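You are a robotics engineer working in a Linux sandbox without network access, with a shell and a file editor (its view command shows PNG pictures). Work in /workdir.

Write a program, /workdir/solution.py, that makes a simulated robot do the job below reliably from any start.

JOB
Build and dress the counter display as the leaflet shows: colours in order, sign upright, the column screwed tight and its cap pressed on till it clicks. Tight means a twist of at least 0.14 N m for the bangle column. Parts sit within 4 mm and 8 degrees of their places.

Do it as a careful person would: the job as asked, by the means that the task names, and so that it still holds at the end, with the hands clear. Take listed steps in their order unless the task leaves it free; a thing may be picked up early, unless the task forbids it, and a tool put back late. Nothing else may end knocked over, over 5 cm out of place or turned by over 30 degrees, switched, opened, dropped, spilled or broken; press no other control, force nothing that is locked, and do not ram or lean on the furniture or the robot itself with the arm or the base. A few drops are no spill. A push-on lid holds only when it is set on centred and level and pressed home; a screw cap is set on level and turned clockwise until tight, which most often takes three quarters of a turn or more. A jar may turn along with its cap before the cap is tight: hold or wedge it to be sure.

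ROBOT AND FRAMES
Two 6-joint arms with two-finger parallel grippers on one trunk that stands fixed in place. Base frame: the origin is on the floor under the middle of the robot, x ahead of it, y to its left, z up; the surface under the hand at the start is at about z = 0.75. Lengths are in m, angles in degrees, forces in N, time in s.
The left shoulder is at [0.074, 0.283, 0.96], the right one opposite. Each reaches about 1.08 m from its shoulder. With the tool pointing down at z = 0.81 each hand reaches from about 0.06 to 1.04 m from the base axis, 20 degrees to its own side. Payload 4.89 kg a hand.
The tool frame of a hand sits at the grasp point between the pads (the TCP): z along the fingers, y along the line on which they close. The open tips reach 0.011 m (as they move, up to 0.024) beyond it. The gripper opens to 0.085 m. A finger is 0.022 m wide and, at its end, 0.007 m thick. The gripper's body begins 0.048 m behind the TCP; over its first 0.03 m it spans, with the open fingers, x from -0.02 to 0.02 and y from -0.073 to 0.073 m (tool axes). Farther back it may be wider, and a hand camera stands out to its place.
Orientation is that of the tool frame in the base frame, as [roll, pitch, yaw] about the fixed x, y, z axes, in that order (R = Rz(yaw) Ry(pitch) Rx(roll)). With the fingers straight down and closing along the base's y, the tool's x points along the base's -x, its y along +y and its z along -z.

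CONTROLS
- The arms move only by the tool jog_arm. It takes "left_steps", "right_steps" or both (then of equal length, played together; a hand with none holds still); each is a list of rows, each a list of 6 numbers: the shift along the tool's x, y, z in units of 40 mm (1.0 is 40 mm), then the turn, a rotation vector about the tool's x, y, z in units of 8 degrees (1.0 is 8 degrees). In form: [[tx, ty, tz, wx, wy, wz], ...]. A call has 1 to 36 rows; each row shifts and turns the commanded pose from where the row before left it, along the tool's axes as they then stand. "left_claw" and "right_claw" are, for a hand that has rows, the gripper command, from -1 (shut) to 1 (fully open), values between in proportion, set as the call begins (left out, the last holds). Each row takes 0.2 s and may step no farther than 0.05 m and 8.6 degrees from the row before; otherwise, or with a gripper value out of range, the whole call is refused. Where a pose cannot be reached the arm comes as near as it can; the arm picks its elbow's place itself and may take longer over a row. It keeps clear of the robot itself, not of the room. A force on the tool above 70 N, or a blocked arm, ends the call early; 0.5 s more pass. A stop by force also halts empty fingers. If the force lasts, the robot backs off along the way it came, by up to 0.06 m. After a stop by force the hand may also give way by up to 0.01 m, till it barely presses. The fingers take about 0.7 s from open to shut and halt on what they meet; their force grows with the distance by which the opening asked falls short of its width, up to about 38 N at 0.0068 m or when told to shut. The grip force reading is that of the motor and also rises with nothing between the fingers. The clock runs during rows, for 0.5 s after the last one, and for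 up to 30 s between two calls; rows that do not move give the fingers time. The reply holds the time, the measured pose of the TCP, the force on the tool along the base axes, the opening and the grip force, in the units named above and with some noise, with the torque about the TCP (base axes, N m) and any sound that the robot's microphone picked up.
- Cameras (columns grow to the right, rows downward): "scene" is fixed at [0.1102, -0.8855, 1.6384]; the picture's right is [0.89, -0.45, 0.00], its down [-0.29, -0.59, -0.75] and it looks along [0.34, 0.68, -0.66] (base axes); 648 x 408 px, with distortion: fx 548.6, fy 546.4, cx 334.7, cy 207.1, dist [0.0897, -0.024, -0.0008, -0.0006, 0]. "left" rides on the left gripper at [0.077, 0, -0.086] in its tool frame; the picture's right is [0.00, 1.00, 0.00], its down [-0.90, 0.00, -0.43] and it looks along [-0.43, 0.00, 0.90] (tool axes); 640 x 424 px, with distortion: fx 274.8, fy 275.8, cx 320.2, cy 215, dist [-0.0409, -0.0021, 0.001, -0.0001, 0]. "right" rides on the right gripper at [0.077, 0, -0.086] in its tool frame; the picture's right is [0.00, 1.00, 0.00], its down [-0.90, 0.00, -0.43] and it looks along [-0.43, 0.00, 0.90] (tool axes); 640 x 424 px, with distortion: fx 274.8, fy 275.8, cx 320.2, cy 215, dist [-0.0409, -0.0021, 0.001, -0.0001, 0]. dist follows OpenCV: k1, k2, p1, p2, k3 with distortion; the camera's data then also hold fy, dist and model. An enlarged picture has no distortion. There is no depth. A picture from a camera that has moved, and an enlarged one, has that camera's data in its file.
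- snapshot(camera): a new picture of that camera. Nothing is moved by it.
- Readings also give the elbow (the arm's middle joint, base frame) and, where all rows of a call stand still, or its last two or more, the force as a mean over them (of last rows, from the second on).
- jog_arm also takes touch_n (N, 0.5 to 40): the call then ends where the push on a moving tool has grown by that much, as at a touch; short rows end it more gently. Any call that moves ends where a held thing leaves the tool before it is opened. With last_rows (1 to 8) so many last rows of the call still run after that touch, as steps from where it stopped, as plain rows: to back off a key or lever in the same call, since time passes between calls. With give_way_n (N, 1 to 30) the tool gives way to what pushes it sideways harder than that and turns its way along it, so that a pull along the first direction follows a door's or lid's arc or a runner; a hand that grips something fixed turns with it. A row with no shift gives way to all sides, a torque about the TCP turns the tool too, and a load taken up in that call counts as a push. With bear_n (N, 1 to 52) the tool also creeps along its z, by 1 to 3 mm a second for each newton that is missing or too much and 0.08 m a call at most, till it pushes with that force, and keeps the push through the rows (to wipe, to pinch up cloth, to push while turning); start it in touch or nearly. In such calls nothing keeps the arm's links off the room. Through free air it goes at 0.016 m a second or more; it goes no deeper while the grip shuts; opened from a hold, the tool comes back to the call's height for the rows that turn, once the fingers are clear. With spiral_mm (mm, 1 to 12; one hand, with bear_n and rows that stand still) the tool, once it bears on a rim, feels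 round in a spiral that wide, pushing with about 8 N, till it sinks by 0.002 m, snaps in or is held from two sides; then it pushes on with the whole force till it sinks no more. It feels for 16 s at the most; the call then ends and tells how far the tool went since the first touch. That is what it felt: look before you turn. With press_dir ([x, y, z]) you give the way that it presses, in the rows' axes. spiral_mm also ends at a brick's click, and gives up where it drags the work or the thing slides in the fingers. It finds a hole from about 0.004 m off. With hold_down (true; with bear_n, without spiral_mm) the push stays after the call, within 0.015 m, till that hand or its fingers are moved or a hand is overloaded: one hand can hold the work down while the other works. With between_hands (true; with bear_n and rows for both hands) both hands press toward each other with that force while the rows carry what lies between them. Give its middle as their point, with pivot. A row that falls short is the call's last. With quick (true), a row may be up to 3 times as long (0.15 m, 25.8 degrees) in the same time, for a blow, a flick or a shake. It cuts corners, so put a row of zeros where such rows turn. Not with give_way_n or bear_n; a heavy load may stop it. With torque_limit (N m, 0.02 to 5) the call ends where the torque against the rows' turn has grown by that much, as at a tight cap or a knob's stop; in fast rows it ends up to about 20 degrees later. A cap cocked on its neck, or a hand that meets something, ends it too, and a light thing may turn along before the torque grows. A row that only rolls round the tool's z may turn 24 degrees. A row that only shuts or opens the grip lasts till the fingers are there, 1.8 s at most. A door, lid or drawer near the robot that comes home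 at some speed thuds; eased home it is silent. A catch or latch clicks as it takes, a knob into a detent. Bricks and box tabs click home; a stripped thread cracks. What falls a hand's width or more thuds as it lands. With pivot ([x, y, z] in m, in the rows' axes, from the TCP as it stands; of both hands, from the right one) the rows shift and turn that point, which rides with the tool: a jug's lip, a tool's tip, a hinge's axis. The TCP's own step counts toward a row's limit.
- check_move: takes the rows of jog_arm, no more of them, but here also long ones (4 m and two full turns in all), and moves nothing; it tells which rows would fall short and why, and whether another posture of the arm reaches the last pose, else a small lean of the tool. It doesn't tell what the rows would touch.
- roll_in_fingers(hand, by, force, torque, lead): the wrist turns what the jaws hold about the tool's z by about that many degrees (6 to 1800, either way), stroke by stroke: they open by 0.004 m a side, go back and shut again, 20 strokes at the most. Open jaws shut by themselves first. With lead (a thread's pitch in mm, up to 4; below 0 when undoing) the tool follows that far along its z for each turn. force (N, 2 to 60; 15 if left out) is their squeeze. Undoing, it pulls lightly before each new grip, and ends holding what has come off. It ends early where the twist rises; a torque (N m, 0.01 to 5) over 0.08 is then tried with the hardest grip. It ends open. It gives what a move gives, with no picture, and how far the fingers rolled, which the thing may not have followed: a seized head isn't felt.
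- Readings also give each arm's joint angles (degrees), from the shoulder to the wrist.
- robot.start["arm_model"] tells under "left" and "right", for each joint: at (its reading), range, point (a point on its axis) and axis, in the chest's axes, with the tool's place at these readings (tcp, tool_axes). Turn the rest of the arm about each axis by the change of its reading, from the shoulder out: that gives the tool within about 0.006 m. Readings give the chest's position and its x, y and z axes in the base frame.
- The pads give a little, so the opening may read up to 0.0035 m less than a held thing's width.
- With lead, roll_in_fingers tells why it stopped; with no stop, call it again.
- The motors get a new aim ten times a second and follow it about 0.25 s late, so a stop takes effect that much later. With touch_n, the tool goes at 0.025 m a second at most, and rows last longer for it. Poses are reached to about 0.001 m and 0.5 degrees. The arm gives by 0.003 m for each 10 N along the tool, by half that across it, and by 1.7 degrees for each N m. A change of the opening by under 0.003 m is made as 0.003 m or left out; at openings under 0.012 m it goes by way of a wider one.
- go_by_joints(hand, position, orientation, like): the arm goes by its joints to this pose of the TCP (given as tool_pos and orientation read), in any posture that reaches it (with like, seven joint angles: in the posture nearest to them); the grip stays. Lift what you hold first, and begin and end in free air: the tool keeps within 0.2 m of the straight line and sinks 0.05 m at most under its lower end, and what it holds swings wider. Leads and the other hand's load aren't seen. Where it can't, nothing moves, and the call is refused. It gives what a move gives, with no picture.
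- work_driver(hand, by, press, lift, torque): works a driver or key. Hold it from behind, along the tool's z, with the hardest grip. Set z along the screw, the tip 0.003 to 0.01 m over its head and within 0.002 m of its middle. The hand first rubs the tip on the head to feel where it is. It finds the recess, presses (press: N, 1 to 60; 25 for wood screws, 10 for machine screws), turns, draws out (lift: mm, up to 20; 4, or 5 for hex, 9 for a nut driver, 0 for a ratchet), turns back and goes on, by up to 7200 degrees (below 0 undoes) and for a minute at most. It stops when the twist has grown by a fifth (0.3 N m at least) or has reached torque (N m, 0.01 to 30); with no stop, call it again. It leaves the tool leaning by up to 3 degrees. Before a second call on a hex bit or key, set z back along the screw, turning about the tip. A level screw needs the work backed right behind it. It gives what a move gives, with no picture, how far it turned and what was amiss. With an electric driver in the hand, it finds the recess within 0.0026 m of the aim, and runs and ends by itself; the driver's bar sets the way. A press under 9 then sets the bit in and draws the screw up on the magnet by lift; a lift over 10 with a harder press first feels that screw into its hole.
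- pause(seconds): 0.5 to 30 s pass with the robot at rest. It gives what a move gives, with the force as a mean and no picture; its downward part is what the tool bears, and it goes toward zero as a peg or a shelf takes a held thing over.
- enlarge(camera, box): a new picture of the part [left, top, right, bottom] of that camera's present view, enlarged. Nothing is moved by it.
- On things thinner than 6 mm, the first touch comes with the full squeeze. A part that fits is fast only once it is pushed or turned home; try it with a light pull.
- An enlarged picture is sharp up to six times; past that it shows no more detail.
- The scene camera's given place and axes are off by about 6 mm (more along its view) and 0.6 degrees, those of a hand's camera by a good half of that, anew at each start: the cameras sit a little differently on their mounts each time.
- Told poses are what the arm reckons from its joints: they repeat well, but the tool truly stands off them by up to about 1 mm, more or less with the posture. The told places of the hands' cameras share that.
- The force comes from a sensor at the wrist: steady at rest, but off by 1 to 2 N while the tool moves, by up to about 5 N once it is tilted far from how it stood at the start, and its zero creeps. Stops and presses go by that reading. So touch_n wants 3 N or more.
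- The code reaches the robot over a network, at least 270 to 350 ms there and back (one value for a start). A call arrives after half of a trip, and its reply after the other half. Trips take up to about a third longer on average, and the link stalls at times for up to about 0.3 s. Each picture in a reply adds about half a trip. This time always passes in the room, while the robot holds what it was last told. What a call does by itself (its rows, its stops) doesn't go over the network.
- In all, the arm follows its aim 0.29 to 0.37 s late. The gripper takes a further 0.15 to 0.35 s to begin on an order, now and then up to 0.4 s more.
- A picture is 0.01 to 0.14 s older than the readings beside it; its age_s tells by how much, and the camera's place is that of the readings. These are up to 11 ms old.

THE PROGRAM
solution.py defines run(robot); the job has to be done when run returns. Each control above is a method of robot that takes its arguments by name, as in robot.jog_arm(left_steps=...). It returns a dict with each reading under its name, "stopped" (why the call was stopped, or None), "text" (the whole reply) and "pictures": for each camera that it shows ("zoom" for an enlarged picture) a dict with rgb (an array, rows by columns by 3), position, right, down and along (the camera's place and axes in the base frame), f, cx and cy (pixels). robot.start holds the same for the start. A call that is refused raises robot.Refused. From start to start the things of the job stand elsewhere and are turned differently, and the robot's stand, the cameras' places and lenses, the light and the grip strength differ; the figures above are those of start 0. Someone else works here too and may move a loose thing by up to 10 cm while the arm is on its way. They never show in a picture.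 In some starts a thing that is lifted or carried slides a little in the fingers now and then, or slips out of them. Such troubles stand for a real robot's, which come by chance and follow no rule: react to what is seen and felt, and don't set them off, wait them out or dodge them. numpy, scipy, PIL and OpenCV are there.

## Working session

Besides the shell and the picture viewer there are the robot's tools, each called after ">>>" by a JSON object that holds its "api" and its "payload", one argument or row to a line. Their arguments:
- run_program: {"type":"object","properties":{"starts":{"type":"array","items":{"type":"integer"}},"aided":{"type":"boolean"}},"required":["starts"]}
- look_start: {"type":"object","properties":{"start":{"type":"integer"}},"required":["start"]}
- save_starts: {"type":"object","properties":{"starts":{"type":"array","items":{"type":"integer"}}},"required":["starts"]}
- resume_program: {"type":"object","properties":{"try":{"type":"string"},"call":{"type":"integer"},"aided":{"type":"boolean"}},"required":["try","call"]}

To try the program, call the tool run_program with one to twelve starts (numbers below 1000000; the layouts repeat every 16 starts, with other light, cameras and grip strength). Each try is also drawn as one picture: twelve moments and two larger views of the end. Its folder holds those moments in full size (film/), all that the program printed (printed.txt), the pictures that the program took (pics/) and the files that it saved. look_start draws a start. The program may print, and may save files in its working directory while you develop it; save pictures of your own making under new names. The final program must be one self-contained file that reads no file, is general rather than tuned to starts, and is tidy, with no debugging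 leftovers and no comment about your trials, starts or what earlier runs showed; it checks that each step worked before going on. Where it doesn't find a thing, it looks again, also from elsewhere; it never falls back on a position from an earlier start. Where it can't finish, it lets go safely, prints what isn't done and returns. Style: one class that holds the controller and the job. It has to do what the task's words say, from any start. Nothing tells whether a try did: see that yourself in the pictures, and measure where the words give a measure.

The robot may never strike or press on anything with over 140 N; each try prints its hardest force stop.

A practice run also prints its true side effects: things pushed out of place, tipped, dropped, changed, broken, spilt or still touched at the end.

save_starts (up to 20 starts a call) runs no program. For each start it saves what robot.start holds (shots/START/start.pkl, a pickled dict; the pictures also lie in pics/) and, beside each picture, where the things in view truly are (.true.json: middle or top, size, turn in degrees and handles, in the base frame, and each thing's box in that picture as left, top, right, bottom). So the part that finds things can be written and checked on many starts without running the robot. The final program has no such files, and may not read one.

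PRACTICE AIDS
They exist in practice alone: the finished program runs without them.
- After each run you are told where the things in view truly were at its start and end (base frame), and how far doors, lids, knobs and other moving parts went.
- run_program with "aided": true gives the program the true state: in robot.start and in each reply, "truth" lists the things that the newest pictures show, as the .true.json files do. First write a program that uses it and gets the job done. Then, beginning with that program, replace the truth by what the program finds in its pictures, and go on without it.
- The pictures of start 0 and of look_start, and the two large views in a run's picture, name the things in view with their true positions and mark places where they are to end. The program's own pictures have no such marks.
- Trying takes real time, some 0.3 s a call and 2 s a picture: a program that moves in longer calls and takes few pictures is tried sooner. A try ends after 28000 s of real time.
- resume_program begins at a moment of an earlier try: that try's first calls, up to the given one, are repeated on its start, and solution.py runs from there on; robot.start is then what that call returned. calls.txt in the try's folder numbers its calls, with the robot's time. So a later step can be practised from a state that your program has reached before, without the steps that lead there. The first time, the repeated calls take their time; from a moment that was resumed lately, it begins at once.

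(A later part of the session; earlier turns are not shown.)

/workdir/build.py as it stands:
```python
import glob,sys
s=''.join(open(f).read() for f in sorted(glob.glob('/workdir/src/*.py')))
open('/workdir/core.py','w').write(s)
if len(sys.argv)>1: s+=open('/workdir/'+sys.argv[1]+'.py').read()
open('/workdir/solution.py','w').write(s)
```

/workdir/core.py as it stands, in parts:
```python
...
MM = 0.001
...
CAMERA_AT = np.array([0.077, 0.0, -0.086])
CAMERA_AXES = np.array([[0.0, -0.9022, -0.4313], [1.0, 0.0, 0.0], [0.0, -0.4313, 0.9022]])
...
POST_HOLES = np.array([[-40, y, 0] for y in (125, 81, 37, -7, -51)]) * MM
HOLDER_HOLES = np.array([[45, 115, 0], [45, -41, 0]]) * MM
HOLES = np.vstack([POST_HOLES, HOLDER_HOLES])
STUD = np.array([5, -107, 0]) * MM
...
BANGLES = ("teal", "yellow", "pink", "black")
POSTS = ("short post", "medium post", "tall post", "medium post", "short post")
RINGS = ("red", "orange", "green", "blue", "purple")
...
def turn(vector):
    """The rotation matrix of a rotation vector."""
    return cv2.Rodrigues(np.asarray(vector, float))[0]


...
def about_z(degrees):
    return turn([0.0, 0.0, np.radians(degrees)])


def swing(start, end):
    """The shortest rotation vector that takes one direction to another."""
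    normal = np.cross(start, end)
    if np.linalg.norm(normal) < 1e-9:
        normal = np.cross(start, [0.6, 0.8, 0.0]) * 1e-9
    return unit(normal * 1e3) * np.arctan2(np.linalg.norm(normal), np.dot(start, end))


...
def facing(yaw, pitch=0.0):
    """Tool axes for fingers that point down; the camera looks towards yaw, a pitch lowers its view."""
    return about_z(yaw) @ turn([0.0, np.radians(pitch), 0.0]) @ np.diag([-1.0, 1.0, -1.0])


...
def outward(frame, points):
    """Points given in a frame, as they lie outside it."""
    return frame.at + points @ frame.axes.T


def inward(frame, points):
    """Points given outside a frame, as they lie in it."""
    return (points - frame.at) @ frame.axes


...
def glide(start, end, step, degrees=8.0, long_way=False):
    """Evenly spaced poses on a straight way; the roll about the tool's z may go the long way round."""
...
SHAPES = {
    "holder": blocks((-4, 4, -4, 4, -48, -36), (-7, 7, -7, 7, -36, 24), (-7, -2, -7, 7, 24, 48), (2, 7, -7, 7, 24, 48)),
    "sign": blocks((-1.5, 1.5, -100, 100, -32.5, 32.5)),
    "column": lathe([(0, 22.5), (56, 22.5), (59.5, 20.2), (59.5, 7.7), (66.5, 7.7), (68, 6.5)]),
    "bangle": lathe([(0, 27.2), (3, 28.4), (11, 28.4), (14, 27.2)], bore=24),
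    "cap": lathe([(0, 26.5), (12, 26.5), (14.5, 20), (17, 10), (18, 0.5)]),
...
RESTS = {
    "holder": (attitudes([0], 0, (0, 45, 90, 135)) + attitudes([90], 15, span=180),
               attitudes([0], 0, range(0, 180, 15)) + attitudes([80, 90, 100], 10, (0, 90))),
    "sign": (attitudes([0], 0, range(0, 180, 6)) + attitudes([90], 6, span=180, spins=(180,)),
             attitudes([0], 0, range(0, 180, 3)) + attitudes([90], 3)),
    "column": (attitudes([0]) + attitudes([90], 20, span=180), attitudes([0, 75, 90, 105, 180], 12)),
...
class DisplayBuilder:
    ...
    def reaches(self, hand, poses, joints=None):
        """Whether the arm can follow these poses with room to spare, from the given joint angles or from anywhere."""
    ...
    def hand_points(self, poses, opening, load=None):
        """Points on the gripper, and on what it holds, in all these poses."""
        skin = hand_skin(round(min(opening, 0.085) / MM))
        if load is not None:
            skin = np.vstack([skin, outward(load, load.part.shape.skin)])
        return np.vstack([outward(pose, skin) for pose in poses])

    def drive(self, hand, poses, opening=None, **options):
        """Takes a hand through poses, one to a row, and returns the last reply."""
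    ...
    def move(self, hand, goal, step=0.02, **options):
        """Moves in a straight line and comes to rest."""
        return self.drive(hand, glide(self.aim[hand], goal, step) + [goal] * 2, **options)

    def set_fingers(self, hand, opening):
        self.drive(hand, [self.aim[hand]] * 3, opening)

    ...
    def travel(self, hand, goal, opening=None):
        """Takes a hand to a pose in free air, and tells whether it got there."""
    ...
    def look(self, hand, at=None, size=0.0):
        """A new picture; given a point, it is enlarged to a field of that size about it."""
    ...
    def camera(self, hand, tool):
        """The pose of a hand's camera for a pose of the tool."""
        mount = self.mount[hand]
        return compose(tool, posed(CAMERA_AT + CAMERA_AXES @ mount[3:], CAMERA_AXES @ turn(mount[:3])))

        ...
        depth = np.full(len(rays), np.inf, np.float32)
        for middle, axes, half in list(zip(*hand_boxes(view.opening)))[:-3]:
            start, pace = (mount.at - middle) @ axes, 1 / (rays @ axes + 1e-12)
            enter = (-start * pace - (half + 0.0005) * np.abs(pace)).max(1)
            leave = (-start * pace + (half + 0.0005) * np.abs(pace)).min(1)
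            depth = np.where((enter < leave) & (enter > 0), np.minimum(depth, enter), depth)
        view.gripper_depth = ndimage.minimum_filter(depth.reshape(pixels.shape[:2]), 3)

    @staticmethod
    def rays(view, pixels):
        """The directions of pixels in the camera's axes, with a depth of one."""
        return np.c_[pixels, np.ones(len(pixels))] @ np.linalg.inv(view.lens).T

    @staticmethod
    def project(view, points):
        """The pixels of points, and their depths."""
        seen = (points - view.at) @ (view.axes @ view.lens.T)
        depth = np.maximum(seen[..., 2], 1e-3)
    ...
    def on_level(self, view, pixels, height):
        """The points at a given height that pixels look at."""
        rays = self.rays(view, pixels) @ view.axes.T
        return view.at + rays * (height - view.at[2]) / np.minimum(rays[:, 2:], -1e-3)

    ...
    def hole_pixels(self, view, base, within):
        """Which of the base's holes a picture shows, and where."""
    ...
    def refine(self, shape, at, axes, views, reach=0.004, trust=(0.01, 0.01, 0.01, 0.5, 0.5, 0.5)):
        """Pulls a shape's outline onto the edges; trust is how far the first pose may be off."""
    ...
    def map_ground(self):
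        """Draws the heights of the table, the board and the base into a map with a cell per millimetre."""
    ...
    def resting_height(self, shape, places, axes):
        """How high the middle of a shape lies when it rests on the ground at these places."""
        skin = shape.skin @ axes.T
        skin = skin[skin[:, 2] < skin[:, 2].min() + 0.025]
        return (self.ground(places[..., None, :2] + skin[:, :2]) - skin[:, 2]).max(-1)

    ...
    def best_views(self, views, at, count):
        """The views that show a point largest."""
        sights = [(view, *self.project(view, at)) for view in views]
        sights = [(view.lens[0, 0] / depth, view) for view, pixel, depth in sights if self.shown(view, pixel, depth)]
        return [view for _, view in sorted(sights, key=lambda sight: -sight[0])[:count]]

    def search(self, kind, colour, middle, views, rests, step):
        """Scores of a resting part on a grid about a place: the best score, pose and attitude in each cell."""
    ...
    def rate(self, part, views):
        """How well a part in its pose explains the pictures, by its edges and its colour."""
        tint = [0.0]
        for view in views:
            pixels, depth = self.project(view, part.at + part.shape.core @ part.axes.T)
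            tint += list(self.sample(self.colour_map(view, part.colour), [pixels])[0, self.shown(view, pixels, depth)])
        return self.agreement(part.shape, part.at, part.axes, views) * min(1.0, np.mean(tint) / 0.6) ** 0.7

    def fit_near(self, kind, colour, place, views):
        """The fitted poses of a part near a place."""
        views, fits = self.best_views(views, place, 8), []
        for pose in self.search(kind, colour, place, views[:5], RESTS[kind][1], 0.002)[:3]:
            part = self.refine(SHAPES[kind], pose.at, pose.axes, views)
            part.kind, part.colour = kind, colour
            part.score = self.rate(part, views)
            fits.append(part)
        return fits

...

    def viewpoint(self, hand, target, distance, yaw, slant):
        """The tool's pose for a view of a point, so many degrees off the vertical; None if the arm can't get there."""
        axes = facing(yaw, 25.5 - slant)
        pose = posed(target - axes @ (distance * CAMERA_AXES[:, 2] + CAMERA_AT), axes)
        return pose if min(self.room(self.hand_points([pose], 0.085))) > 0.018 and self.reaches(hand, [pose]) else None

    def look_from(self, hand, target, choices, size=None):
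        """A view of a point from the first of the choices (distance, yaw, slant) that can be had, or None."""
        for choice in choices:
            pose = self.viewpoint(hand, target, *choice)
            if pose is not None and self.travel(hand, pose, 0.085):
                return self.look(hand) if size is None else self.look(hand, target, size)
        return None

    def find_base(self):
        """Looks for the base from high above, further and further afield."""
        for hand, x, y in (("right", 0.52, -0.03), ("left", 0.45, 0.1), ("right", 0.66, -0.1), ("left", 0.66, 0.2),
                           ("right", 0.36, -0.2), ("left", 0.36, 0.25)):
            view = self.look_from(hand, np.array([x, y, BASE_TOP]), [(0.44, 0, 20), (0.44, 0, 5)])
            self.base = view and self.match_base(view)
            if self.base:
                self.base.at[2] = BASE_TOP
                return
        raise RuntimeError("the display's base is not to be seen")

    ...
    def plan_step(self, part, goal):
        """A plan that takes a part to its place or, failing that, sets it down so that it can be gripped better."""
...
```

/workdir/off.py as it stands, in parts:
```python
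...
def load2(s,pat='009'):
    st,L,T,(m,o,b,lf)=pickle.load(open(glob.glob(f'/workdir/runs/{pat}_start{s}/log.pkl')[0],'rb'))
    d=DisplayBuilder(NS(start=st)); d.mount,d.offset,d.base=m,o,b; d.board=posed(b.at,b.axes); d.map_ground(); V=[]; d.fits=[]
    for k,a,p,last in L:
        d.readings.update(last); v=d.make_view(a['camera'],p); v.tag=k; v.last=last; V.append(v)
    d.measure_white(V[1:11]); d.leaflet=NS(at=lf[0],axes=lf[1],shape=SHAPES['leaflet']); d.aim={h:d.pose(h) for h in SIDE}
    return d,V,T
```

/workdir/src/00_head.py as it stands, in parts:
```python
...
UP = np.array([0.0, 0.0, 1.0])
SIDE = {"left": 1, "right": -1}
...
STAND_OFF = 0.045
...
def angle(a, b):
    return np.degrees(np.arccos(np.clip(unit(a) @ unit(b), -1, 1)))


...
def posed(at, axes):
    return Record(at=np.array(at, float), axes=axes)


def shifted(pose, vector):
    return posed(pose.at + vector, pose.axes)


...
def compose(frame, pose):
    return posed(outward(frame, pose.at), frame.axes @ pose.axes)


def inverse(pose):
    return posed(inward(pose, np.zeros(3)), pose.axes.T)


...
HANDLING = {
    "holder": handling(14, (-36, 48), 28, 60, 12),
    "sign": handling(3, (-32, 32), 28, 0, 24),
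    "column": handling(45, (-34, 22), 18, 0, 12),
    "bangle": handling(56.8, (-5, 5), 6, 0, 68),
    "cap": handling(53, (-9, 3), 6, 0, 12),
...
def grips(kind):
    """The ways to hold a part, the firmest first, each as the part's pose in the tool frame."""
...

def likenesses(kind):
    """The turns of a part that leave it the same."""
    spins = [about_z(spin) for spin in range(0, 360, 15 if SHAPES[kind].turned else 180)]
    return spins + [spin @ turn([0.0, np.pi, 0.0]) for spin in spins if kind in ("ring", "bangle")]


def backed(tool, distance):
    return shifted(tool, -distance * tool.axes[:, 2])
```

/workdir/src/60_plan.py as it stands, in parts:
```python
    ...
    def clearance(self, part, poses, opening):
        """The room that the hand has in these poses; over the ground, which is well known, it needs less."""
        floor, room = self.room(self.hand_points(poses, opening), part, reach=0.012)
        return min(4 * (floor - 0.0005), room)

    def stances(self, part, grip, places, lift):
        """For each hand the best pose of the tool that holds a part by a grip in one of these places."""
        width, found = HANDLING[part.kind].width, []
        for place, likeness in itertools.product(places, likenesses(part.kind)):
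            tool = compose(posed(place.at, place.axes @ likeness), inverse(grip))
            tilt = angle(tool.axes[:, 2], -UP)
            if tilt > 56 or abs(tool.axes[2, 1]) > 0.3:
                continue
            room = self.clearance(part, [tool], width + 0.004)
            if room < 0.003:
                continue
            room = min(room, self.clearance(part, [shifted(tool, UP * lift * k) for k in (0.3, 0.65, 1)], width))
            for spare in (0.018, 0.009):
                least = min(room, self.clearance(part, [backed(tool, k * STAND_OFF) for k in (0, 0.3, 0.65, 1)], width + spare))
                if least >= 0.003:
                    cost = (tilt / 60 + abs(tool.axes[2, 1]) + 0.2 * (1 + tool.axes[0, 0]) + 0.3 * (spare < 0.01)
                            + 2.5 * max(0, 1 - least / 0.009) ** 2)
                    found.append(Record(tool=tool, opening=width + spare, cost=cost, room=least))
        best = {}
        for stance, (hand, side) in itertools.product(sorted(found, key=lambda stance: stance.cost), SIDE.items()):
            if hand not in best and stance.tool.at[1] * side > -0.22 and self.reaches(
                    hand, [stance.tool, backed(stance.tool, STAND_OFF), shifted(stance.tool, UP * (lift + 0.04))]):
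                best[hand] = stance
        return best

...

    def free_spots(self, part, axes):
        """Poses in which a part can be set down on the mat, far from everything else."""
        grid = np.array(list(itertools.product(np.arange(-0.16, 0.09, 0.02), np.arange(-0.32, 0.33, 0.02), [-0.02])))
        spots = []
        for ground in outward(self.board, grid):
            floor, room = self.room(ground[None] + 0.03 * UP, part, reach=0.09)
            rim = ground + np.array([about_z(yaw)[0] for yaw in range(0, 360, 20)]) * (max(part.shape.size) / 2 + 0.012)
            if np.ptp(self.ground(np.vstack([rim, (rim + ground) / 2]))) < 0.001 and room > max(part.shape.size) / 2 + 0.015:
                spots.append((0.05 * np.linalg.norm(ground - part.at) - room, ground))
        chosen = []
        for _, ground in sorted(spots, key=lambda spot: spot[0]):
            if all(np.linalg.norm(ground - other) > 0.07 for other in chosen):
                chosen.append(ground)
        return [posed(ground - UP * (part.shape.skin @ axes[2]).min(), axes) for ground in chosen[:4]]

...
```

```bash
cd /workdir && python3 - <<'E'
s=open('src/60_plan.py').read()
a=s.index('    def stances('); b=s.index('    def free_spots')
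s=s[:a]+'''    def stances(self, part, grip, places, lift, budgets):
        """For each hand the best pose of the tool, within its budget, that holds a part by a grip in one of these places."""
        width, tools, best, budgets = HANDLING[part.kind].width, [], {}, dict(budgets)
        for place, likeness in itertools.product(places, likenesses(part.kind)):
            tool = compose(posed(place.at, place.axes @ likeness), inverse(grip))
            tilt = angle(tool.axes[:, 2], -UP)
            if tilt < 56 and abs(tool.axes[2, 1]) < 0.3:
                tools.append((tilt / 60 + abs(tool.axes[2, 1]) + 0.2 * (1 + tool.axes[0, 0]), tool))
        for ease, tool in sorted(tools, key=lambda item: item[0]):
            room = 1.0
            for spare in (0.018, 0.009):
                ways = [([tool], width + spare), ([tool], width),
                        ([backed(tool, k * STAND_OFF) for k in (0.3, 0.65, 1)], width + spare),
                        ([shifted(tool, UP * lift * k) for k in (0.3, 0.65, 1)], width)]
                room, cost = 1.0, ease + 0.3 * (spare < 0.01)
                for poses, opening in ways:
                    if room >= 0.003 and cost + crowding(room) < max(budgets.values()) - 0.1:
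                        room = min(room, self.clearance(part, poses, opening))
                    else:
                        room = 0
                cost += crowding(room)
                for hand in budgets:
                    if room >= 0.003 and cost < budgets[hand] and self.reaches(
                            hand, [tool, backed(tool, STAND_OFF), shifted(tool, UP * (lift + 0.04))]):
                        best[hand], budgets[hand] = Record(tool=tool, opening=width + spare, cost=cost, room=room), cost
        return best

    def plan(self, part, places, lean, entry):
        """The best hand and grip to take a part to one of some places, or None."""
        best, least = None, 9.0
        sides = {hand: min(side * part.at[1], max(side * place.at[1] for place in places)) for hand, side in SIDE.items()}
        stretch = {hand: 4 * max(0, -side) + 0.05 * (hand != self.active) for hand, side in sides.items() if side > -0.25}
        for grip in (grip for grip in grips(part.kind) if grip.lean <= lean):
            budgets = {hand: least - grip.cost - cost for hand, cost in stretch.items() if grip.cost + cost < least - 0.15}
            picks = budgets and self.stances(part, grip, [part], 0.03, budgets)
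            puts = picks and self.stances(part, grip, places, entry + 0.012, {hand: budgets[hand] - picks[hand].cost for hand in picks})
            for hand, put in puts.items():
                cost = grip.cost + stretch[hand] + picks[hand].cost + put.cost
                if cost < least:
                    best, least = Record(hand=hand, grip=grip, pick=picks[hand], put=put, cost=cost), cost
        return best

'''+s[b:]
s=s.replace("            room = 1.0\n            for spare","            for spare")
open('src/60_plan.py','w').write(s)
s=open('src/00_head.py').read()
s=s.replace('def likenesses(kind):','def crowding(room):\n    """The cost of having little room."""\n    return 2.5 * max(0, 1 - room / 0.009) ** 2\n\n\n@functools.cache\ndef likenesses(kind):')
open('src/00_head.py','w').write(s)
E
export OMP_NUM_THREADS=1 OPENBLAS_NUM_THREADS=1; python3 build.py; (python3 t_plan.py 16 17 18 19 9 10 12 > v/o1 2>&1 &); python3 t_plan.py 20 21 22 23 14 8 11 13 15 > v/o2 2>&1; sleep 5; cat v/o1 v/o2
```

```text
16 | 28s | colu t90 r STAGE l45 g0.8 c2.4 r12/12 2s | medi t111 l STAGE l90 g1.9 c2.7 r8/8 1s | medi t90 l l45 g1.8 c5.3 r4/5 1s | ring t35 l l15 g0.7 c2.3 r6/5 3s
17 | 20s | colu t91 r STAGE l45 g0.9 c2.5 r10/12 2s
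18 | 37s | colu t90 r STAGE l45 g0.8 c2.4 r12/12 2s | bang t0 r STAGE l15 g0.9 c1.6 r8/8 7s | ring t51 NOPLAN 8s
19 | 35s | colu t90 r STAGE l45 g0.8 c2.5 r12/12 2s | shor t0 l l0 g1.2 c1.5 r7/11 13s | tall t96 l STAGE l90 g2.4 c2.7 r12/12 3s | tall t90 l l45 g2.1 c5.3 r4/4 2s | ring t55 l l15 g1.4 c3.3 r7/5 2s | ring t88 l l45 g2.5 c5.3 r8/3 2s | ring t40 l l30 g1.4 c2.7 r10/5 3s
9 | 32s | colu t89 r STAGE l45 g0.8 c2.4 r12/12 2s | bang t14 r STAGE l15 g0.9 c1.2 r12/8 9s | shor t0 l l0 g0.7 c1.1 r12/8 6s | ring t42 l l0 g0.6 c2.6 r4/5 1s | ring t45 l l30 g1.4 c3.1 r7/5 2s | ring t52 l l15 g1.4 c3.8 r6/5 2s
10 | 19s | colu t90 r STAGE l45 g0.8 c2.5 r12/12 2s | shor t0 l l0 g0.7 c1.1 r8/8 7s | ring t48 l l45 g2.1 c4.1 r7/5 2s
12 | 25s | colu t91 r STAGE l45 g1.1 c3.5 r6/12 3s | shor t90 l STAGE l90 g1.6 c2.6 r12/12 3s | shor t90 r STAGE l90 g1.6 c1.6 r12/12 3s | shor t90 r STAGE l90 g1.6 c1.6 r12/12 4s | shor t90 r STAGE l90 g1.6 c1.6 r12/12 3s
20 | 44s | colu t90 r STAGE l45 g0.8 c2.9 r7/12 5s | bang t20 r STAGE l30 g0.9 c2.2 r8/5 11s | medi t56 r STAGE l75 g1.6 c3.0 r8/6 4s | medi t90 r l45 g1.8 c4.6 r4/12 1s | tall t89 l STAGE l90 g2.4 c2.4 r12/12 3s | tall t90 l l45 g2.2 c4.9 r4/6 2s | ring t0 l l0 g1.2 c1.8 r7/5 6s
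21 | 26s | colu t90 r STAGE l45 g1.7 c3.5 r9/12 4s | ring t88 NOPLAN 8s
22 | 24s | colu t90 r STAGE l45 g0.8 c2.4 r12/12 2s | shor t90 l STAGE l75 g1.6 c2.5 r10/12 2s | shor t90 l STAGE l90 g1.6 c1.6 r12/12 3s | shor t90 l STAGE l90 g1.6 c1.6 r12/12 3s | shor t90 l STAGE l90 g1.6 c1.6 r12/12 3s | medi t111 l STAGE l90 g2.1 c2.9 r10/12 1s | medi t90 l l45 g1.8 c5.4 r4/5 1s
23 | 65s | colu t91 r STAGE l90 g1.8 c2.0 r12/12 28s | colu t90 r STAGE l45 g0.8 c2.4 r12/12 2s | shor t0 l l15 g1.7 c2.6 r11/12 14s | shor t0 l l0 g0.7 c1.0 r12/8 12s | ring t52 r l0 g0.0 c2.5 r4/5 1s
14 | 25s | colu t89 r STAGE l45 g0.8 c2.5 r7/12 2s | shor t0 l l0 g0.7 c1.1 r12/8 7s | medi t57 r l45 g1.8 c4.1 r5/5 2s
8 | 52s | colu t90 r STAGE l45 g0.8 c2.6 r12/12 2s | bang t18 r STAGE l30 g0.9 c2.1 r12/5 8s | shor t0 l l15 g1.7 c2.6 r9/12 11s | medi t100 l STAGE l90 g1.9 c2.3 r8/12 4s | medi t90 r l45 g1.8 c5.0 r4/12 1s | medium post t79 NOPLAN 9s | ring t41 l l45 g1.6 c3.3 r10/5 2s
11 | 34s | colu t90 r STAGE l45 g0.8 c2.7 r12/12 3s | shor t0 l l0 g0.7 c2.1 r3/8 6s | shor t73 l STAGE l105 g2.5 c4.8 r3/12 4s | shor t90 l STAGE l90 g1.6 c1.6 r12/12 2s | shor t90 l STAGE l90 g1.6 c1.6 r12/12 2s | shor t90 l STAGE l90 g1.6 c1.6 r12/12 2s | medi t90 l STAGE l90 g1.9 c2.3 r8/12 2s | medi t90 r l45 g1.8 c5.1 r4/12 1s
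13 | 35s | colu t104 r STAGE l90 g1.8 c2.5 r12/12 7s | colu t90 r STAGE l45 g0.8 c2.5 r12/12 2s | bang t16 r STAGE l15 g1.1 c1.7 r11/8 7s | shor t0 l l0 g0.7 c1.0 r6/8 6s | shor t71 l l15 g1.9 c3.6 r9/12 2s | medi t89 l STAGE l90 g1.9 c2.3 r12/12 2s | medi t90 l l45 g1.8 c4.5 r4/12 1s
15 | 46s | colu t91 l STAGE l90 g1.8 c2.3 r12/12 8s | colu t90 r STAGE l45 g0.8 c2.4 r12/12 2s | bang t16 r STAGE l15 g0.9 c1.5 r11/8 10s | shor t103 l STAGE l90 g1.6 c2.5 r8/12 2s | shor t90 r STAGE l90 g1.6 c1.6 r12/12 2s | shor t90 r STAGE l90 g1.6 c1.6 r12/12 2s | shor t90 r STAGE l90 g1.6 c1.6 r12/12 2s | medi t90 l STAGE l90 g1.9 c2.6 r12/12 2s | medi t90 r l45 g1.8 c4.8 r4/12 1s | ring t40 l l0 g0.6 c2.6 r4/5 2s
```

```bash
cd /workdir
cat > mkstate.py <<'E'
# embed controller states (calibration + parts) for dev runs
from off import *
S={}
for s in range(16,24):
    d,V,T=load2(s); F=pickle.load(open(f'v/found{s}.pkl','rb'))
    S[round(float(d.robot.start['pictures']['left']['f']),2)]=dict(s=s,mount=d.mount,offset=d.offset,white=d.white,base=d.base,board=d.board,leaflet=NS(at=F[-1][2],axes=F[-1][3]),
      parts=[NS(kind=k,colour=c,at=at,axes=ax,score=sc,placed=False) for k,c,at,ax,sc in F[:-1]])
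pickle.dump(S,open('states.pkl','wb')); print(S.keys())
E
python3 mkstate.py
cat > build.py <<'E'
# python3 build.py [dev [NAME=expr ...] [from=runs/xxx:call]]
import glob,sys,pickle,base64,zlib
s=''.join(open(f).read() for f in sorted(glob.glob('/workdir/src/*.py')))
open('/workdir/core.py','w').write(s)
if len(sys.argv)>1:
    s+='\n'+open('/workdir/'+sys.argv[1]+'.py').read()
    S=pickle.load(open('/workdir/states.pkl','rb'))
    for a in sys.argv[2:]:
        if a.startswith('from='):
            f,c=a[5:].split(':'); S={'resume':pickle.load(open(f'/workdir/runs/{f}/states.pkl','rb'))[int(c)]}
        elif a=='fresh': S={}
        else: s+='\n'+a+'\n'
    s+='\nSTATES=%r\n'%base64.b64encode(zlib.compress(pickle.dumps(S)))
open('/workdir/solution.py','w').write(s)
E
cat > src/70_handle.py <<'E'

    # ------------------------------------------------------------------ keeping track of the parts

    def settle(self, part):
        """Tidies a fitted pose: a round part's y axis is laid level, and what lies almost flat is taken as flat."""
        axis = part.axes[:, 2] * (np.sign(part.axes[2, 2]) if part.kind in ("ring", "bangle") else 1)
        tilt = angle(axis, UP)
        if part.shape.turned:
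            part.axes = about_z(np.degrees(np.arctan2(axis[1], axis[0]))) @ turn([0.0, np.radians(tilt), 0.0])
        if tilt < 6:
            axes = turn(swing(axis, UP)) @ part.axes
            height = self.resting_height(part.shape, part.at[None], axes)[0]
            if abs(height - part.at[2]) < 0.0015:
                part.at, part.axes = np.r_[part.at[:2], height], axes

    def close_views(self, part):
        """Two enlarged views of a part from different sides."""
        hand = self.active if self.active and part.at[1] * SIDE[self.active] > -0.13 else "left" if part.at[1] > 0 else "right"
        size, views = 0.04 + max(part.shape.size), []
        for side in (1, -1):
            choices = [(distance, side * yaw, slant) for distance in (0.19, 0.26) for slant in (38, 25, 12)
                       for yaw in (40, 65, 20, 90, 125)]
            views.append(self.look_from(hand, part.at, choices, size, part))
        return [view for view in views if view]

    def inspect(self, part):
        """Looks closely at a part and updates its pose; tells whether it is there."""
        views = self.close_views(part)
        fits = [self.fit(part.kind, part.colour, part, views)]
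        if fits[0].score < 0.6:
            kinds = set(POSTS) if part.kind in POSTS else [part.kind]
            fits += [fit for kind in kinds for fit in self.fit_near(kind, part.colour, part.at, views)]
        best = max(fits, key=lambda fit: fit.score)
        self.note("inspect", part, best, views)
        if best.score < 0.3:
            return False
        vars(part).update(vars(best))
        self.settle(part)
        return True

    def register_base(self, view):
        """Corrects the base's pose by the holes that a picture shows."""
        found, pixels = self.hole_pixels(view, self.base, 0.003)
        seen, known = self.on_level(view, pixels[found], self.base.at[2]), outward(self.base, HOLES[found])
        self.note("holes", found, np.round((seen - known)[:, :2] / MM, 2).tolist())
        if found.any():
            self.base = shifted(self.base, np.median(seen - known, 0))

    def measure_held(self, hand):
        """Finds how the part sits in the fingers."""
        tool, held = self.pose(hand), self.held
        view = self.look(hand, outward(tool, held.at), 0.03 + max(held.part.shape.size))
        fit = self.fit(held.part.kind, held.part.colour, compose(tool, held), [view], (0.003, 0.003, 0.003, 0.1, 0.1, 0.1))
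        seen = compose(inverse(tool), fit)
        self.note("held", held.part, fit, [view], np.round((seen.at - held.at) / MM, 2),
                  np.round(np.degrees(swing(held.axes[:, 2], seen.axes[:, 2])), 1))

    # ------------------------------------------------------------------ taking and setting down

    def feel(self, hand, goal, force=6):
        """Moves slowly to a pose, or to where the hand meets something; returns how far it is short of it."""
        self.move(hand, goal, 0.002, touch_n=force)
        return np.linalg.norm(goal.at - self.pose(hand).at)

    def holding(self, hand):
        return abs(self.opening(hand) - HANDLING[self.held.part.kind].width + 0.001) < 0.0035

    def let_go(self, hand, opening):
        """Opens the fingers and draws the hand back."""
        self.set_fingers(hand, opening)
        self.held = None
        self.move(hand, backed(self.aim[hand], STAND_OFF), 0.008)

    def pick(self, part, plan):
        """Takes a part up, and tells whether the hand has it."""
        hand, tool, opening = plan.hand, plan.pick.tool, plan.pick.opening
        if not self.travel(hand, backed(tool, STAND_OFF), opening):
            return False
        view = self.look(hand, part.at, 0.04 + max(part.shape.size))
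        fit = self.fit(part.kind, part.colour, part, [view], (0.001, 0.001, 0.0001, 0.003, 0.003, 0.003))
        self.note("last", part, fit, [view])
        if fit.score < 0.3:
            return False
        tool = shifted(tool, fit.at - part.at)
        part.at = fit.at
        self.drive(hand, glide(self.aim[hand], backed(tool, 0.012), 0.005), touch_n=6)
        if self.feel(hand, tool) > 0.003:
            self.let_go(hand, opening)
            return False
        self.set_fingers(hand, max(0, HANDLING[part.kind].width - 0.01))
        self.held = compose(inverse(self.pose(hand)), compose(tool, plan.grip))
        self.held.part, self.held.at[1] = part, 0
        if not self.holding(hand):
            self.let_go(hand, opening)
            return False
        self.move(hand, shifted(self.aim[hand], UP * 0.03), 0.006)
        return True

    def put(self, plan):
        """Takes the part in the hand to where the plan wants it."""
        hand, part = plan.hand, self.held.part
        entry = HANDLING[part.kind].entry if plan.final else 0
        place, before = compose(plan.put.tool, plan.grip), self.base
        self.travel(hand, shifted(plan.put.tool, UP * (entry + 0.012)))
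        self.register_base(self.look(hand))
        self.measure_held(hand)
        place = shifted(place, self.base.at - before.at)
        tool = compose(place, inverse(self.held))
        self.move(hand, shifted(tool, UP * (entry + 0.004)), 0.004)
        self.seat(hand, tool, plan)
        vars(part).update(vars(compose(self.pose(hand), self.held)))
        self.let_go(hand, plan.put.opening)

    def seat(self, hand, tool, plan):
        self.feel(hand, shifted(tool, -UP * 0.003), 5)
        high = self.pose(hand).at[2] - tool.at[2]
        self.note("seat", round(high / MM, 1))
        down = inward(self.pose(hand), self.pose(hand).at - UP).tolist()
        if plan.final and high > 0.003:
            self.drive(hand, [self.aim[hand]] * 3, bear_n=12, spiral_mm=4, press_dir=down)
            self.note("spiral", np.round((self.pose(hand).at - tool.at) / MM, 1))
        if plan.final:
            self.drive(hand, [self.aim[hand]] * 8, bear_n=20, press_dir=down)
            self.note("press", np.round((self.pose(hand).at - tool.at) / MM, 1))
E
cat > src/80_job.py <<'E'

    # ------------------------------------------------------------------ the job

    def note(self, *words):
        pass

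    def steps(self):
        """The leaflet's steps: each part's kind and colour, and the place of its middle on the base."""
        def height(kind):
            return SHAPES[kind].size[2]

        steps = [("holder", "gold", hole + UP * 0.036) for hole in HOLDER_HOLES]
        steps += [("sign", "wine", HOLDER_HOLES.mean(0) + UP * 0.0925), ("column", "white", STUD + UP * 0.034)]
        steps += [("bangle", colour, STUD + UP * (0.007 + 0.014 * k)) for k, colour in enumerate(BANGLES)]
        steps += [("cap", "gold", STUD + UP * 0.066)]
        steps += [(POSTS[k], "white", POST_HOLES[k] + UP * (height(POSTS[k]) / 2 - 0.012)) for k in (0, 4, 1, 3, 2)]
        steps += [("ring", colour, POST_HOLES[k] + UP * (height(POSTS[k]) - 0.033)) for k, colour in enumerate(RINGS)]
        return steps

    def install(self, kind, colour, place):
        """Brings a part to its place on the display."""
        for _ in range(4):
            goal = compose(self.base, posed(place, np.eye(3)))
            loose = [part for part in self.parts if (part.kind, part.colour, part.placed) == (kind, colour, False)]
            part = min(loose, key=lambda part: np.linalg.norm(part.at - goal.at))
            if not self.inspect(part):
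                raise RuntimeError("lost")
            self.note("off", np.round((part.at - goal.at) / MM, 1), round(angle(part.axes[:, 2], UP), 1))
            if np.linalg.norm(part.at - goal.at) < 0.004:
                part.placed = True
                return
            plan = self.plan_step(part, goal)
            if plan and self.pick(part, plan):
                self.put(plan)
        raise RuntimeError("failed")
E
python3 - <<'E'
s=open('/workdir/src/40_find.py').read()
a=s.index('    def fit_near('); b=s.index('    @staticmethod\n    def gap')
s=s[:a]+'''    def fit(self, kind, colour, pose, views, trust=(0.01, 0.01, 0.01, 0.5, 0.5, 0.5)):
        """A part fitted to the pictures from a first pose, with its score."""
        part = self.refine(SHAPES[kind], pose.at, pose.axes, views, trust=trust)
        part.kind, part.colour, part.placed = kind, colour, False
        part.score = self.rate(part, views)
        return part

    def fit_near(self, kind, colour, place, views):
        """The fitted poses of a part near a place."""
        views = self.best_views(views, place, 8)
        return [self.fit(kind, colour, pose, views) for pose in self.search(kind, colour, place, views[:5], RESTS[kind][1], 0.002)[:3]]

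'''+s[b:]
open('/workdir/src/40_find.py','w').write(s)
s=open('/workdir/src/50_survey.py').read()
a=s.index('    def viewpoint('); b=s.index('    def find_base')
s=s[:a]+'''    def viewpoint(self, hand, target, distance, yaw, slant):
        """The tool's pose for a view of a point, so many degrees off the vertical; None if the arm can't get there."""
        axes = facing(yaw, 25.5 - slant)
        pose = posed(target - axes @ (distance * CAMERA_AXES[:, 2] + CAMERA_AT), axes)
        return pose if min(self.room(self.hand_points([pose], 0.085))) > 0.018 and self.reaches(hand, [pose]) else None

    def look_from(self, hand, target, choices, size=None, part=None):
        """A view of a point from the first of the choices (distance, yaw, slant) that can be had, or None."""
        for choice in choices:
            pose = self.viewpoint(hand, target, *choice)
            if pose is None:
                continue
            sight = np.linspace(target, self.camera(hand, pose).at, 40)[5:]
            if (part is None or self.room(sight, part)[1] > 0.008) and self.travel(hand, pose, 0.085):
                return self.look(hand) if size is None else self.look(hand, target, size)
        return None

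'''+s[b:]
open('/workdir/src/50_survey.py','w').write(s)
E
cat > dev_job.py <<'E'
import pickle,time,base64,zlib,traceback,re
np.set_printoptions(precision=2,suppress=True,linewidth=200)
ONLY=None; VERBOSE=True; HOOK=None
NAMES={'holder':'sign holder','sign':'display sign','ring':'resin ring','bangle':'small resin bangle'}
class Spy:
    def __init__(s,r,n=0): s.r=r; s.start=r.start; s.Refused=r.Refused; s.n=n; s.last=dict(r.start); s.truth=[]; s.names=set(); s.lines=[]
    def __getattr__(s,k):
        def f(**a):
            s.n+=1; rep=getattr(s.r,k)(**a); s.last.update({x:y for x,y in rep.items() if x!='pictures'})
            extra=[l for l in rep['text'].split('\n') if not re.match(r'(time_s|left_|right_|chest|truth|It is|Picture|\s*$)',l)] if not rep.get('pictures') or k=='jog_arm' else []
            h='left' if 'left_steps' in a or a.get('hand')=='left' else 'right'
            opt={x:(np.round(y,2).tolist()) for x,y in a.items() if not x.endswith('steps') and x not in('camera','hand','box')}
            if k not in('snapshot','enlarge'):
                s.lines.append(f"#{s.n} {k} {h} {len(a.get(h+'_steps',[]))} {opt} p={rep.get(h+'_tool_pos')} F={rep.get(h+'_force')} M={rep.get(h+'_moment')} w={rep.get(h+'_opening')} g={rep.get(h+'_gripper_force')} {rep.get('stopped')} {extra}")
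            if rep.get('pictures'):
                s.truth=rep.get('truth') or []
            return rep
        return f
def strip(x):
    return x and Record(**{k:v for k,v in vars(x).items() if k!='shape'})
class Dev(DisplayBuilder):
    pics=[]
    def say(self,*w):
        line=' '.join(map(str,w)); self.robot.lines.append('   >> '+line)
        if VERBOSE: print(self.robot.n,line)
    def note(self,tag,*w):
        if w and hasattr(w[0],'kind'):
            part,fit,views=w[:3]
            T=[t for t in self.robot.truth if np.linalg.norm(np.array(t.get('centre',[9,9,9]))-fit.at)<0.012]
            t=min(T,key=lambda t:np.linalg.norm(t['centre']-fit.at),default=None)
            self.say(tag,fit.kind,fit.colour,f's{fit.score:.2f} tilt{angle(fit.axes[:,2],UP):.1f}','' if tag=='held' else f'moved{(fit.at-part.at)*1e3}',t and f"err{(fit.at-t['centre'])*1e3} t{t.get('tilt')}",*w[3:])
            for k,v in enumerate(views):
                i=np.ascontiguousarray(v.rgb[...,::-1]).astype(np.uint8)
                self.pics.append((self.robot.n,tag,strip(fit),strip(compose(self.pose(v.hand),self.held)) if tag=='held' else strip(part),v.hand,cv2.imencode('.png',i)[1],v.lens,v.told,v.opening,t,[strip(p) for p in self.parts if p is not part]))
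        else: self.say(tag,*w)
    def dump(self,k):
        return dict(k=k,n=self.robot.n,mount=self.mount,offset=self.offset,white=self.white,base=self.base,board=self.board,leaflet=strip(self.leaflet),parts=[strip(p) for p in self.parts],aim=dict(self.aim),active=self.active,arms=self.arms,frames=self.frames,chest=self.chest,readings={k:v for k,v in self.readings.items() if k not in('pictures','truth','arm_model')})
    def load(self,S):
        vars(self).update({k:v for k,v in S.items() if k not in('k','n','s')})
        self.leaflet.shape=SHAPES['leaflet']
        for p in self.parts: p.shape=SHAPES[p.kind]
        self.map_ground()
        if 'aim' not in S:
            self.aim={h:self.pose(h) for h in SIDE}
            for p in self.parts: self.settle(p)
def run(robot):
    SS=pickle.loads(zlib.decompress(base64.b64decode(STATES))); out={}; t0=time.process_time()
    if 'resume' in SS:
        S=SS['resume']; r=Spy(robot,S['n']); d=Dev.__new__(Dev); d.robot=r; d.held=None; d.load(S)
    else:
        r=Spy(robot); d=Dev(r); S=SS.get(round(float(robot.start['pictures']['left']['f']),2),{})
        if S: d.load(S)
    try:
        if not S: d.prepare()
        for k,step in enumerate(d.steps()):
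            if k<S.get('k',0) or (ONLY and k not in ONLY): continue
            out[r.n]=d.dump(k); d.say('==== step',k,step[:2],'call',r.n); d.install(*step)
        out[r.n]=d.dump(k+1 if not ONLY else max(ONLY)+1)
        if HOOK: globals()[HOOK](d,r)
    except Exception: traceback.print_exc(); print(traceback.format_exc()[-600:])
    finally:
        print('calls',r.n,'cpu',round(time.process_time()-t0),'time',r.last.get('time_s'))
        pickle.dump(out,open('states.pkl','wb')); pickle.dump((d.dump(0),d.pics),open('pics.pkl','wb')); open('trace.txt','w').write('\n'.join(r.lines))
E
python3 build.py dev_job 'ONLY=[0,1,2]'; python3 -c "import solution"
```

```text
dict_keys([274.8])
```

>>> {"api": "run_program", "payload": {
  "starts": [16],
  "aided": true
}}

```text
start 16: the program ran to its end; ended at 68 s after 25 calls; force stops 0; side effects: none; picture: runs/010_start16/film.png
truly, at the start (base frame, m): short ring post middle [0.754, 0.304, 0.788], turned 121.0 degrees; resin ring middle [0.695, 0.44, 0.755], turned 180.0 degrees; medium ring post middle [0.784, 0.223, 0.766], turned 24.0 degrees; resin ring middle [0.517, 0.189, 0.767], turned -147.0 degrees; tall ring post middle [0.527, 0.34, 0.802], turned -154.0 degrees; resin ring middle [0.634, 0.43, 0.761], turned 22.0 degrees; medium ring post middle [0.758, 0.106, 0.795], turned -136.0 degrees; resin ring middle [0.414, 0.203, 0.755], turned -84.0 degrees; short ring post middle [0.66, 0.251, 0.79], turned -90.0 degrees; resin ring middle [0.778, 0.413, 0.755], turned -86.0 degrees; sign holder middle [0.66, 0.37, 0.812], turned -90.0 degrees; sign holder middle [0.66, 0.31, 0.812], turned -90.0 degrees; display sign middle [0.495, 0.05, 0.794], turned -90.0 degrees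; small resin bangle middle [0.62, -0.26, 0.769], turned -90.0 degrees; small resin bangle middle [0.461, -0.165, 0.769], turned -129.0 degrees; small resin bangle middle [0.54, -0.302, 0.769], turned 76.0 degrees
truly, at the end (base frame, m): short ring post middle [0.754, 0.304, 0.788], turned 121.0 degrees; resin ring middle [0.695, 0.44, 0.755], turned 180.0 degrees; medium ring post middle [0.784, 0.223, 0.766], turned 24.0 degrees; resin ring middle [0.517, 0.189, 0.767], turned -147.0 degrees; tall ring post middle [0.527, 0.34, 0.802], turned -154.0 degrees; resin ring middle [0.634, 0.43, 0.761], turned 22.0 degrees; medium ring post middle [0.758, 0.106, 0.795], turned -136.0 degrees; resin ring middle [0.414, 0.203, 0.755], turned -84.0 degrees; short ring post middle [0.66, 0.251, 0.79], turned -90.0 degrees; resin ring middle [0.778, 0.413, 0.755], turned -86.0 degrees; sign holder middle [0.66, 0.37, 0.812], turned -90.0 degrees; sign holder middle [0.66, 0.31, 0.812], turned -90.0 degrees; display sign middle [0.495, 0.05, 0.794], turned -90.0 degrees; small resin bangle middle [0.62, -0.26, 0.769], turned -90.0 degrees; small resin bangle middle [0.461, -0.165, 0.769], turned -129.0 degrees; small resin bangle middle [0.54, -0.302, 0.769], turned 76.0 degrees
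0 ==== step 0 ('holder', 'gold') call 0
5 inspect holder gold s0.32 tilt86.0 moved[-17.71 -14.16 -25.81] None
5 off [-47.  130.9 -31.3] 86.0
7 last holder gold s0.18 tilt86.0 moved[0.08 1.13 0.  ] None
11 inspect holder gold s0.36 tilt89.9 moved[-3.34 -2.87  0.42] None
11 off [-50.3 128.  -30.9] 89.9
13 last holder gold s0.40 tilt89.9 moved[-0.07  4.08 -0.01] None
21 inspect holder gold s0.37 tilt90.0 moved[-1.   -2.51  1.88] None
21 off [-51.4 129.6 -29. ] 90.0
25 inspect holder gold s0.37 tilt90.0 moved[ 0.09 -0.06  0.26] None
25 off [-51.3 129.5 -28.7] 90.0
Traceback (most recent call last):
  File "solution.py", line 1280, in run
    out[r.n]=d.dump(k); d.say('==== step',k,step[:2],'call',r.n); d.install(*step)
                                                                  ~~~~~~~~~^^^^^^^
  File "solution.py", line 1222, in install
    raise RuntimeError("failed")
RuntimeError: failed
Traceback (most recent call last):
  File "solution.py", line 1280, in run
    out[r.n]=d.dump(k); d.say('==== step',k,step[:2],'call',r.n); d.install(*step)
                                                                  ~~~~~~~~~^^^^^^^
  File "solution.py", line 1222, in install
    raise RuntimeError("failed")
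RuntimeError: failed

calls 25 cpu 10 time 67.5
```

```bash
cd /workdir && sed -i "s/S\[round(float(d.robot.start\['pictures'\]\['left'\]\['f'\]),2)\]/S[tuple(d.robot.start['left_tool_pos'])+tuple(d.robot.start['right_tool_pos'])]/" mkstate.py && python3 mkstate.py && sed -i "s/SS.get(round(float(robot.start\['pictures'\]\['left'\]\['f'\]),2),{})/SS.get(tuple(robot.start['left_tool_pos'])+tuple(robot.start['right_tool_pos']),{})/; s/except Exception: traceback.print_exc(); print/except Exception: print/" dev_job.py && python3 build.py dev_job 'ONLY=[0,1,2]'; python3 -c "import solution"; head -20 runs/010_start16/trace.txt | cut -c1-400
```

```text
dict_keys([(0.6156, 0.4942, 1.054, 0.5465, -0.1239, 1.0869), (0.6845, 0.3497, 1.0456, 0.577, -0.1936, 1.0652), (0.4931, 0.3464, 1.1015, 0.5561, -0.0698, 1.0363), (0.5058, 0.2407, 1.0805, 0.5371, -0.1599, 1.0243), (0.514, 0.308, 1.0596, 0.5375, -0.158, 1.1122), (0.6092, 0.3279, 1.027, 0.5946, -0.1353, 1.0727), (0.6076, 0.4282, 1.054, 0.5587, -0.049, 1.069), (0.6153, 0.3207, 1.0143, 0.5969, -0.151, 1.0971)])
   >> ==== step 0 ('holder', 'gold') call 0
#1 jog_arm right 9 {'right_claw': 1.0} p=[0.3493, -0.3597, 1.0998] F=[-0.5, -0.3, -0.4] M=[0.06, -0.07, 0.01] w=0.0851 g=0.1 None ["right joints allow a turn about the tool's z of: [190.0, -160.0]"]
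#2 jog_arm left 9 {'left_claw': 1.0} p=[0.6928, 0.2444, 0.8942] F=[-0.6, -0.4, 0.0] M=[0.06, -0.08, 0.01] w=0.0851 g=0.1 None ["left joints allow a turn about the tool's z of: [220.0, -120.0]"]
#4 jog_arm left 13 {'left_claw': 1.0} p=[0.6932, 0.275, 0.8941] F=[-0.4, -0.4, 0.7] M=[0.08, -0.05, 0.03] w=0.0851 g=0.0 None ["left joints allow a turn about the tool's z of: [130.0, -210.0]"]
   >> inspect holder gold s0.32 tilt86.0 moved[-17.71 -14.16 -25.81] None
   >> off [-47.  130.9 -31.3] 86.0
#6 jog_arm left 12 {'left_claw': -0.25} p=[0.6452, 0.2509, 0.8317] F=[-1.6, 0.4, 1.5] M=[-0.02, -0.08, 0.0] w=0.0317 g=0.0 None ["left joints allow a turn about the tool's z of: [170.0, -170.0]"]
   >> last holder gold s0.18 tilt86.0 moved[0.08 1.13 0.  ] None
#8 jog_arm left 9 {'left_claw': 1.0} p=[0.6755, 0.231, 0.8689] F=[-1.3, -0.4, -0.4] M=[0.08, -0.19, -0.03] w=0.0851 g=0.1 None ["left joints allow a turn about the tool's z of: [220.0, -120.0]"]
#10 jog_arm left 23 {'left_claw': 1.0} p=[0.6933, 0.2683, 0.8681] F=[0.2, -0.6, 0.1] M=[0.09, 0.04, 0.01] w=0.0851 g=0.0 None ["left joints allow a turn about the tool's z of: [80.0, -260.0]"]
   >> inspect holder gold s0.36 tilt89.9 moved[-3.34 -2.87  0.42] None
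   >> off [-50.3 128.  -30.9] 89.9
#12 jog_arm left 15 {'left_claw': -0.25} p=[0.7238, 0.2503, 0.8307] F=[0.8, -0.8, -1.1] M=[0.03, 0.27, -0.08] w=0.0317 g=0.0 None ["left joints allow a turn about the tool's z of: [170.0, -180.0]"]
   >> last holder gold s0.40 tilt89.9 moved[-0.07  4.08 -0.01] None
#14 jog_arm left 7 {'touch_n': 6} p=[0.6996, 0.2509, 0.8075] F=[1.2, -0.3, -0.6] M=[0.02, 0.24, -0.03] w=0.0317 g=0.0 None ["left joints allow a turn about the tool's z of: [170.0, -180.0]"]
#15 jog_arm left 9 {'touch_n': 6} p=[0.6949, 0.25, 0.8034] F=[0.5, -0.4, -0.3] M=[0.02, 0.19, -0.02] w=0.0317 g=0.0 stopped in row 8 (left hand): the force on the tool changed by as much as was asked; the commanded pose now lies on the row's line, as far along as the tool got ["left joints allow a turn about the tool's z of: [170.0, -180.0]", "stopped in row 8 (left hand): the force on the tool ch
#16 jog_arm left 3 {'left_claw': -0.25} p=[0.6949, 0.25, 0.8034] F=[0.3, -0.5, -0.6] M=[0.01, 0.2, -0.01] w=0.0317 g=0.0 None ["left joints allow a turn about the tool's z of: [170.0, -180.0]"]
#17 jog_arm left 8 {} p=[0.7263, 0.2551, 0.8348] F=[0.5, -0.9, -0.8] M=[0.05, 0.18, -0.1] w=0.0317 g=0.1 None ["left joints allow a turn about the tool's z of: [160.0, -180.0]"]
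#18 jog_arm left 17 {'left_claw': 1.0} p=[0.6717, 0.232, 0.8691] F=[-0.2, -0.5, 0.5] M=[0.06, -0.03, 0.04] w=0.0848 g=0.1 None ["left joints allow a turn about the tool's z of: [220.0, -120.0]"]
#20 jog_arm left 23 {'left_claw': 1.0} p=[0.6896, 0.27, 0.8691] F=[-0.5, 0.0, 0.6] M=[0.04, -0.07, 0.03] w=0.0848 g=0.1 None ["left joints allow a turn about the tool's z of: [80.0, -260.0]"]
```

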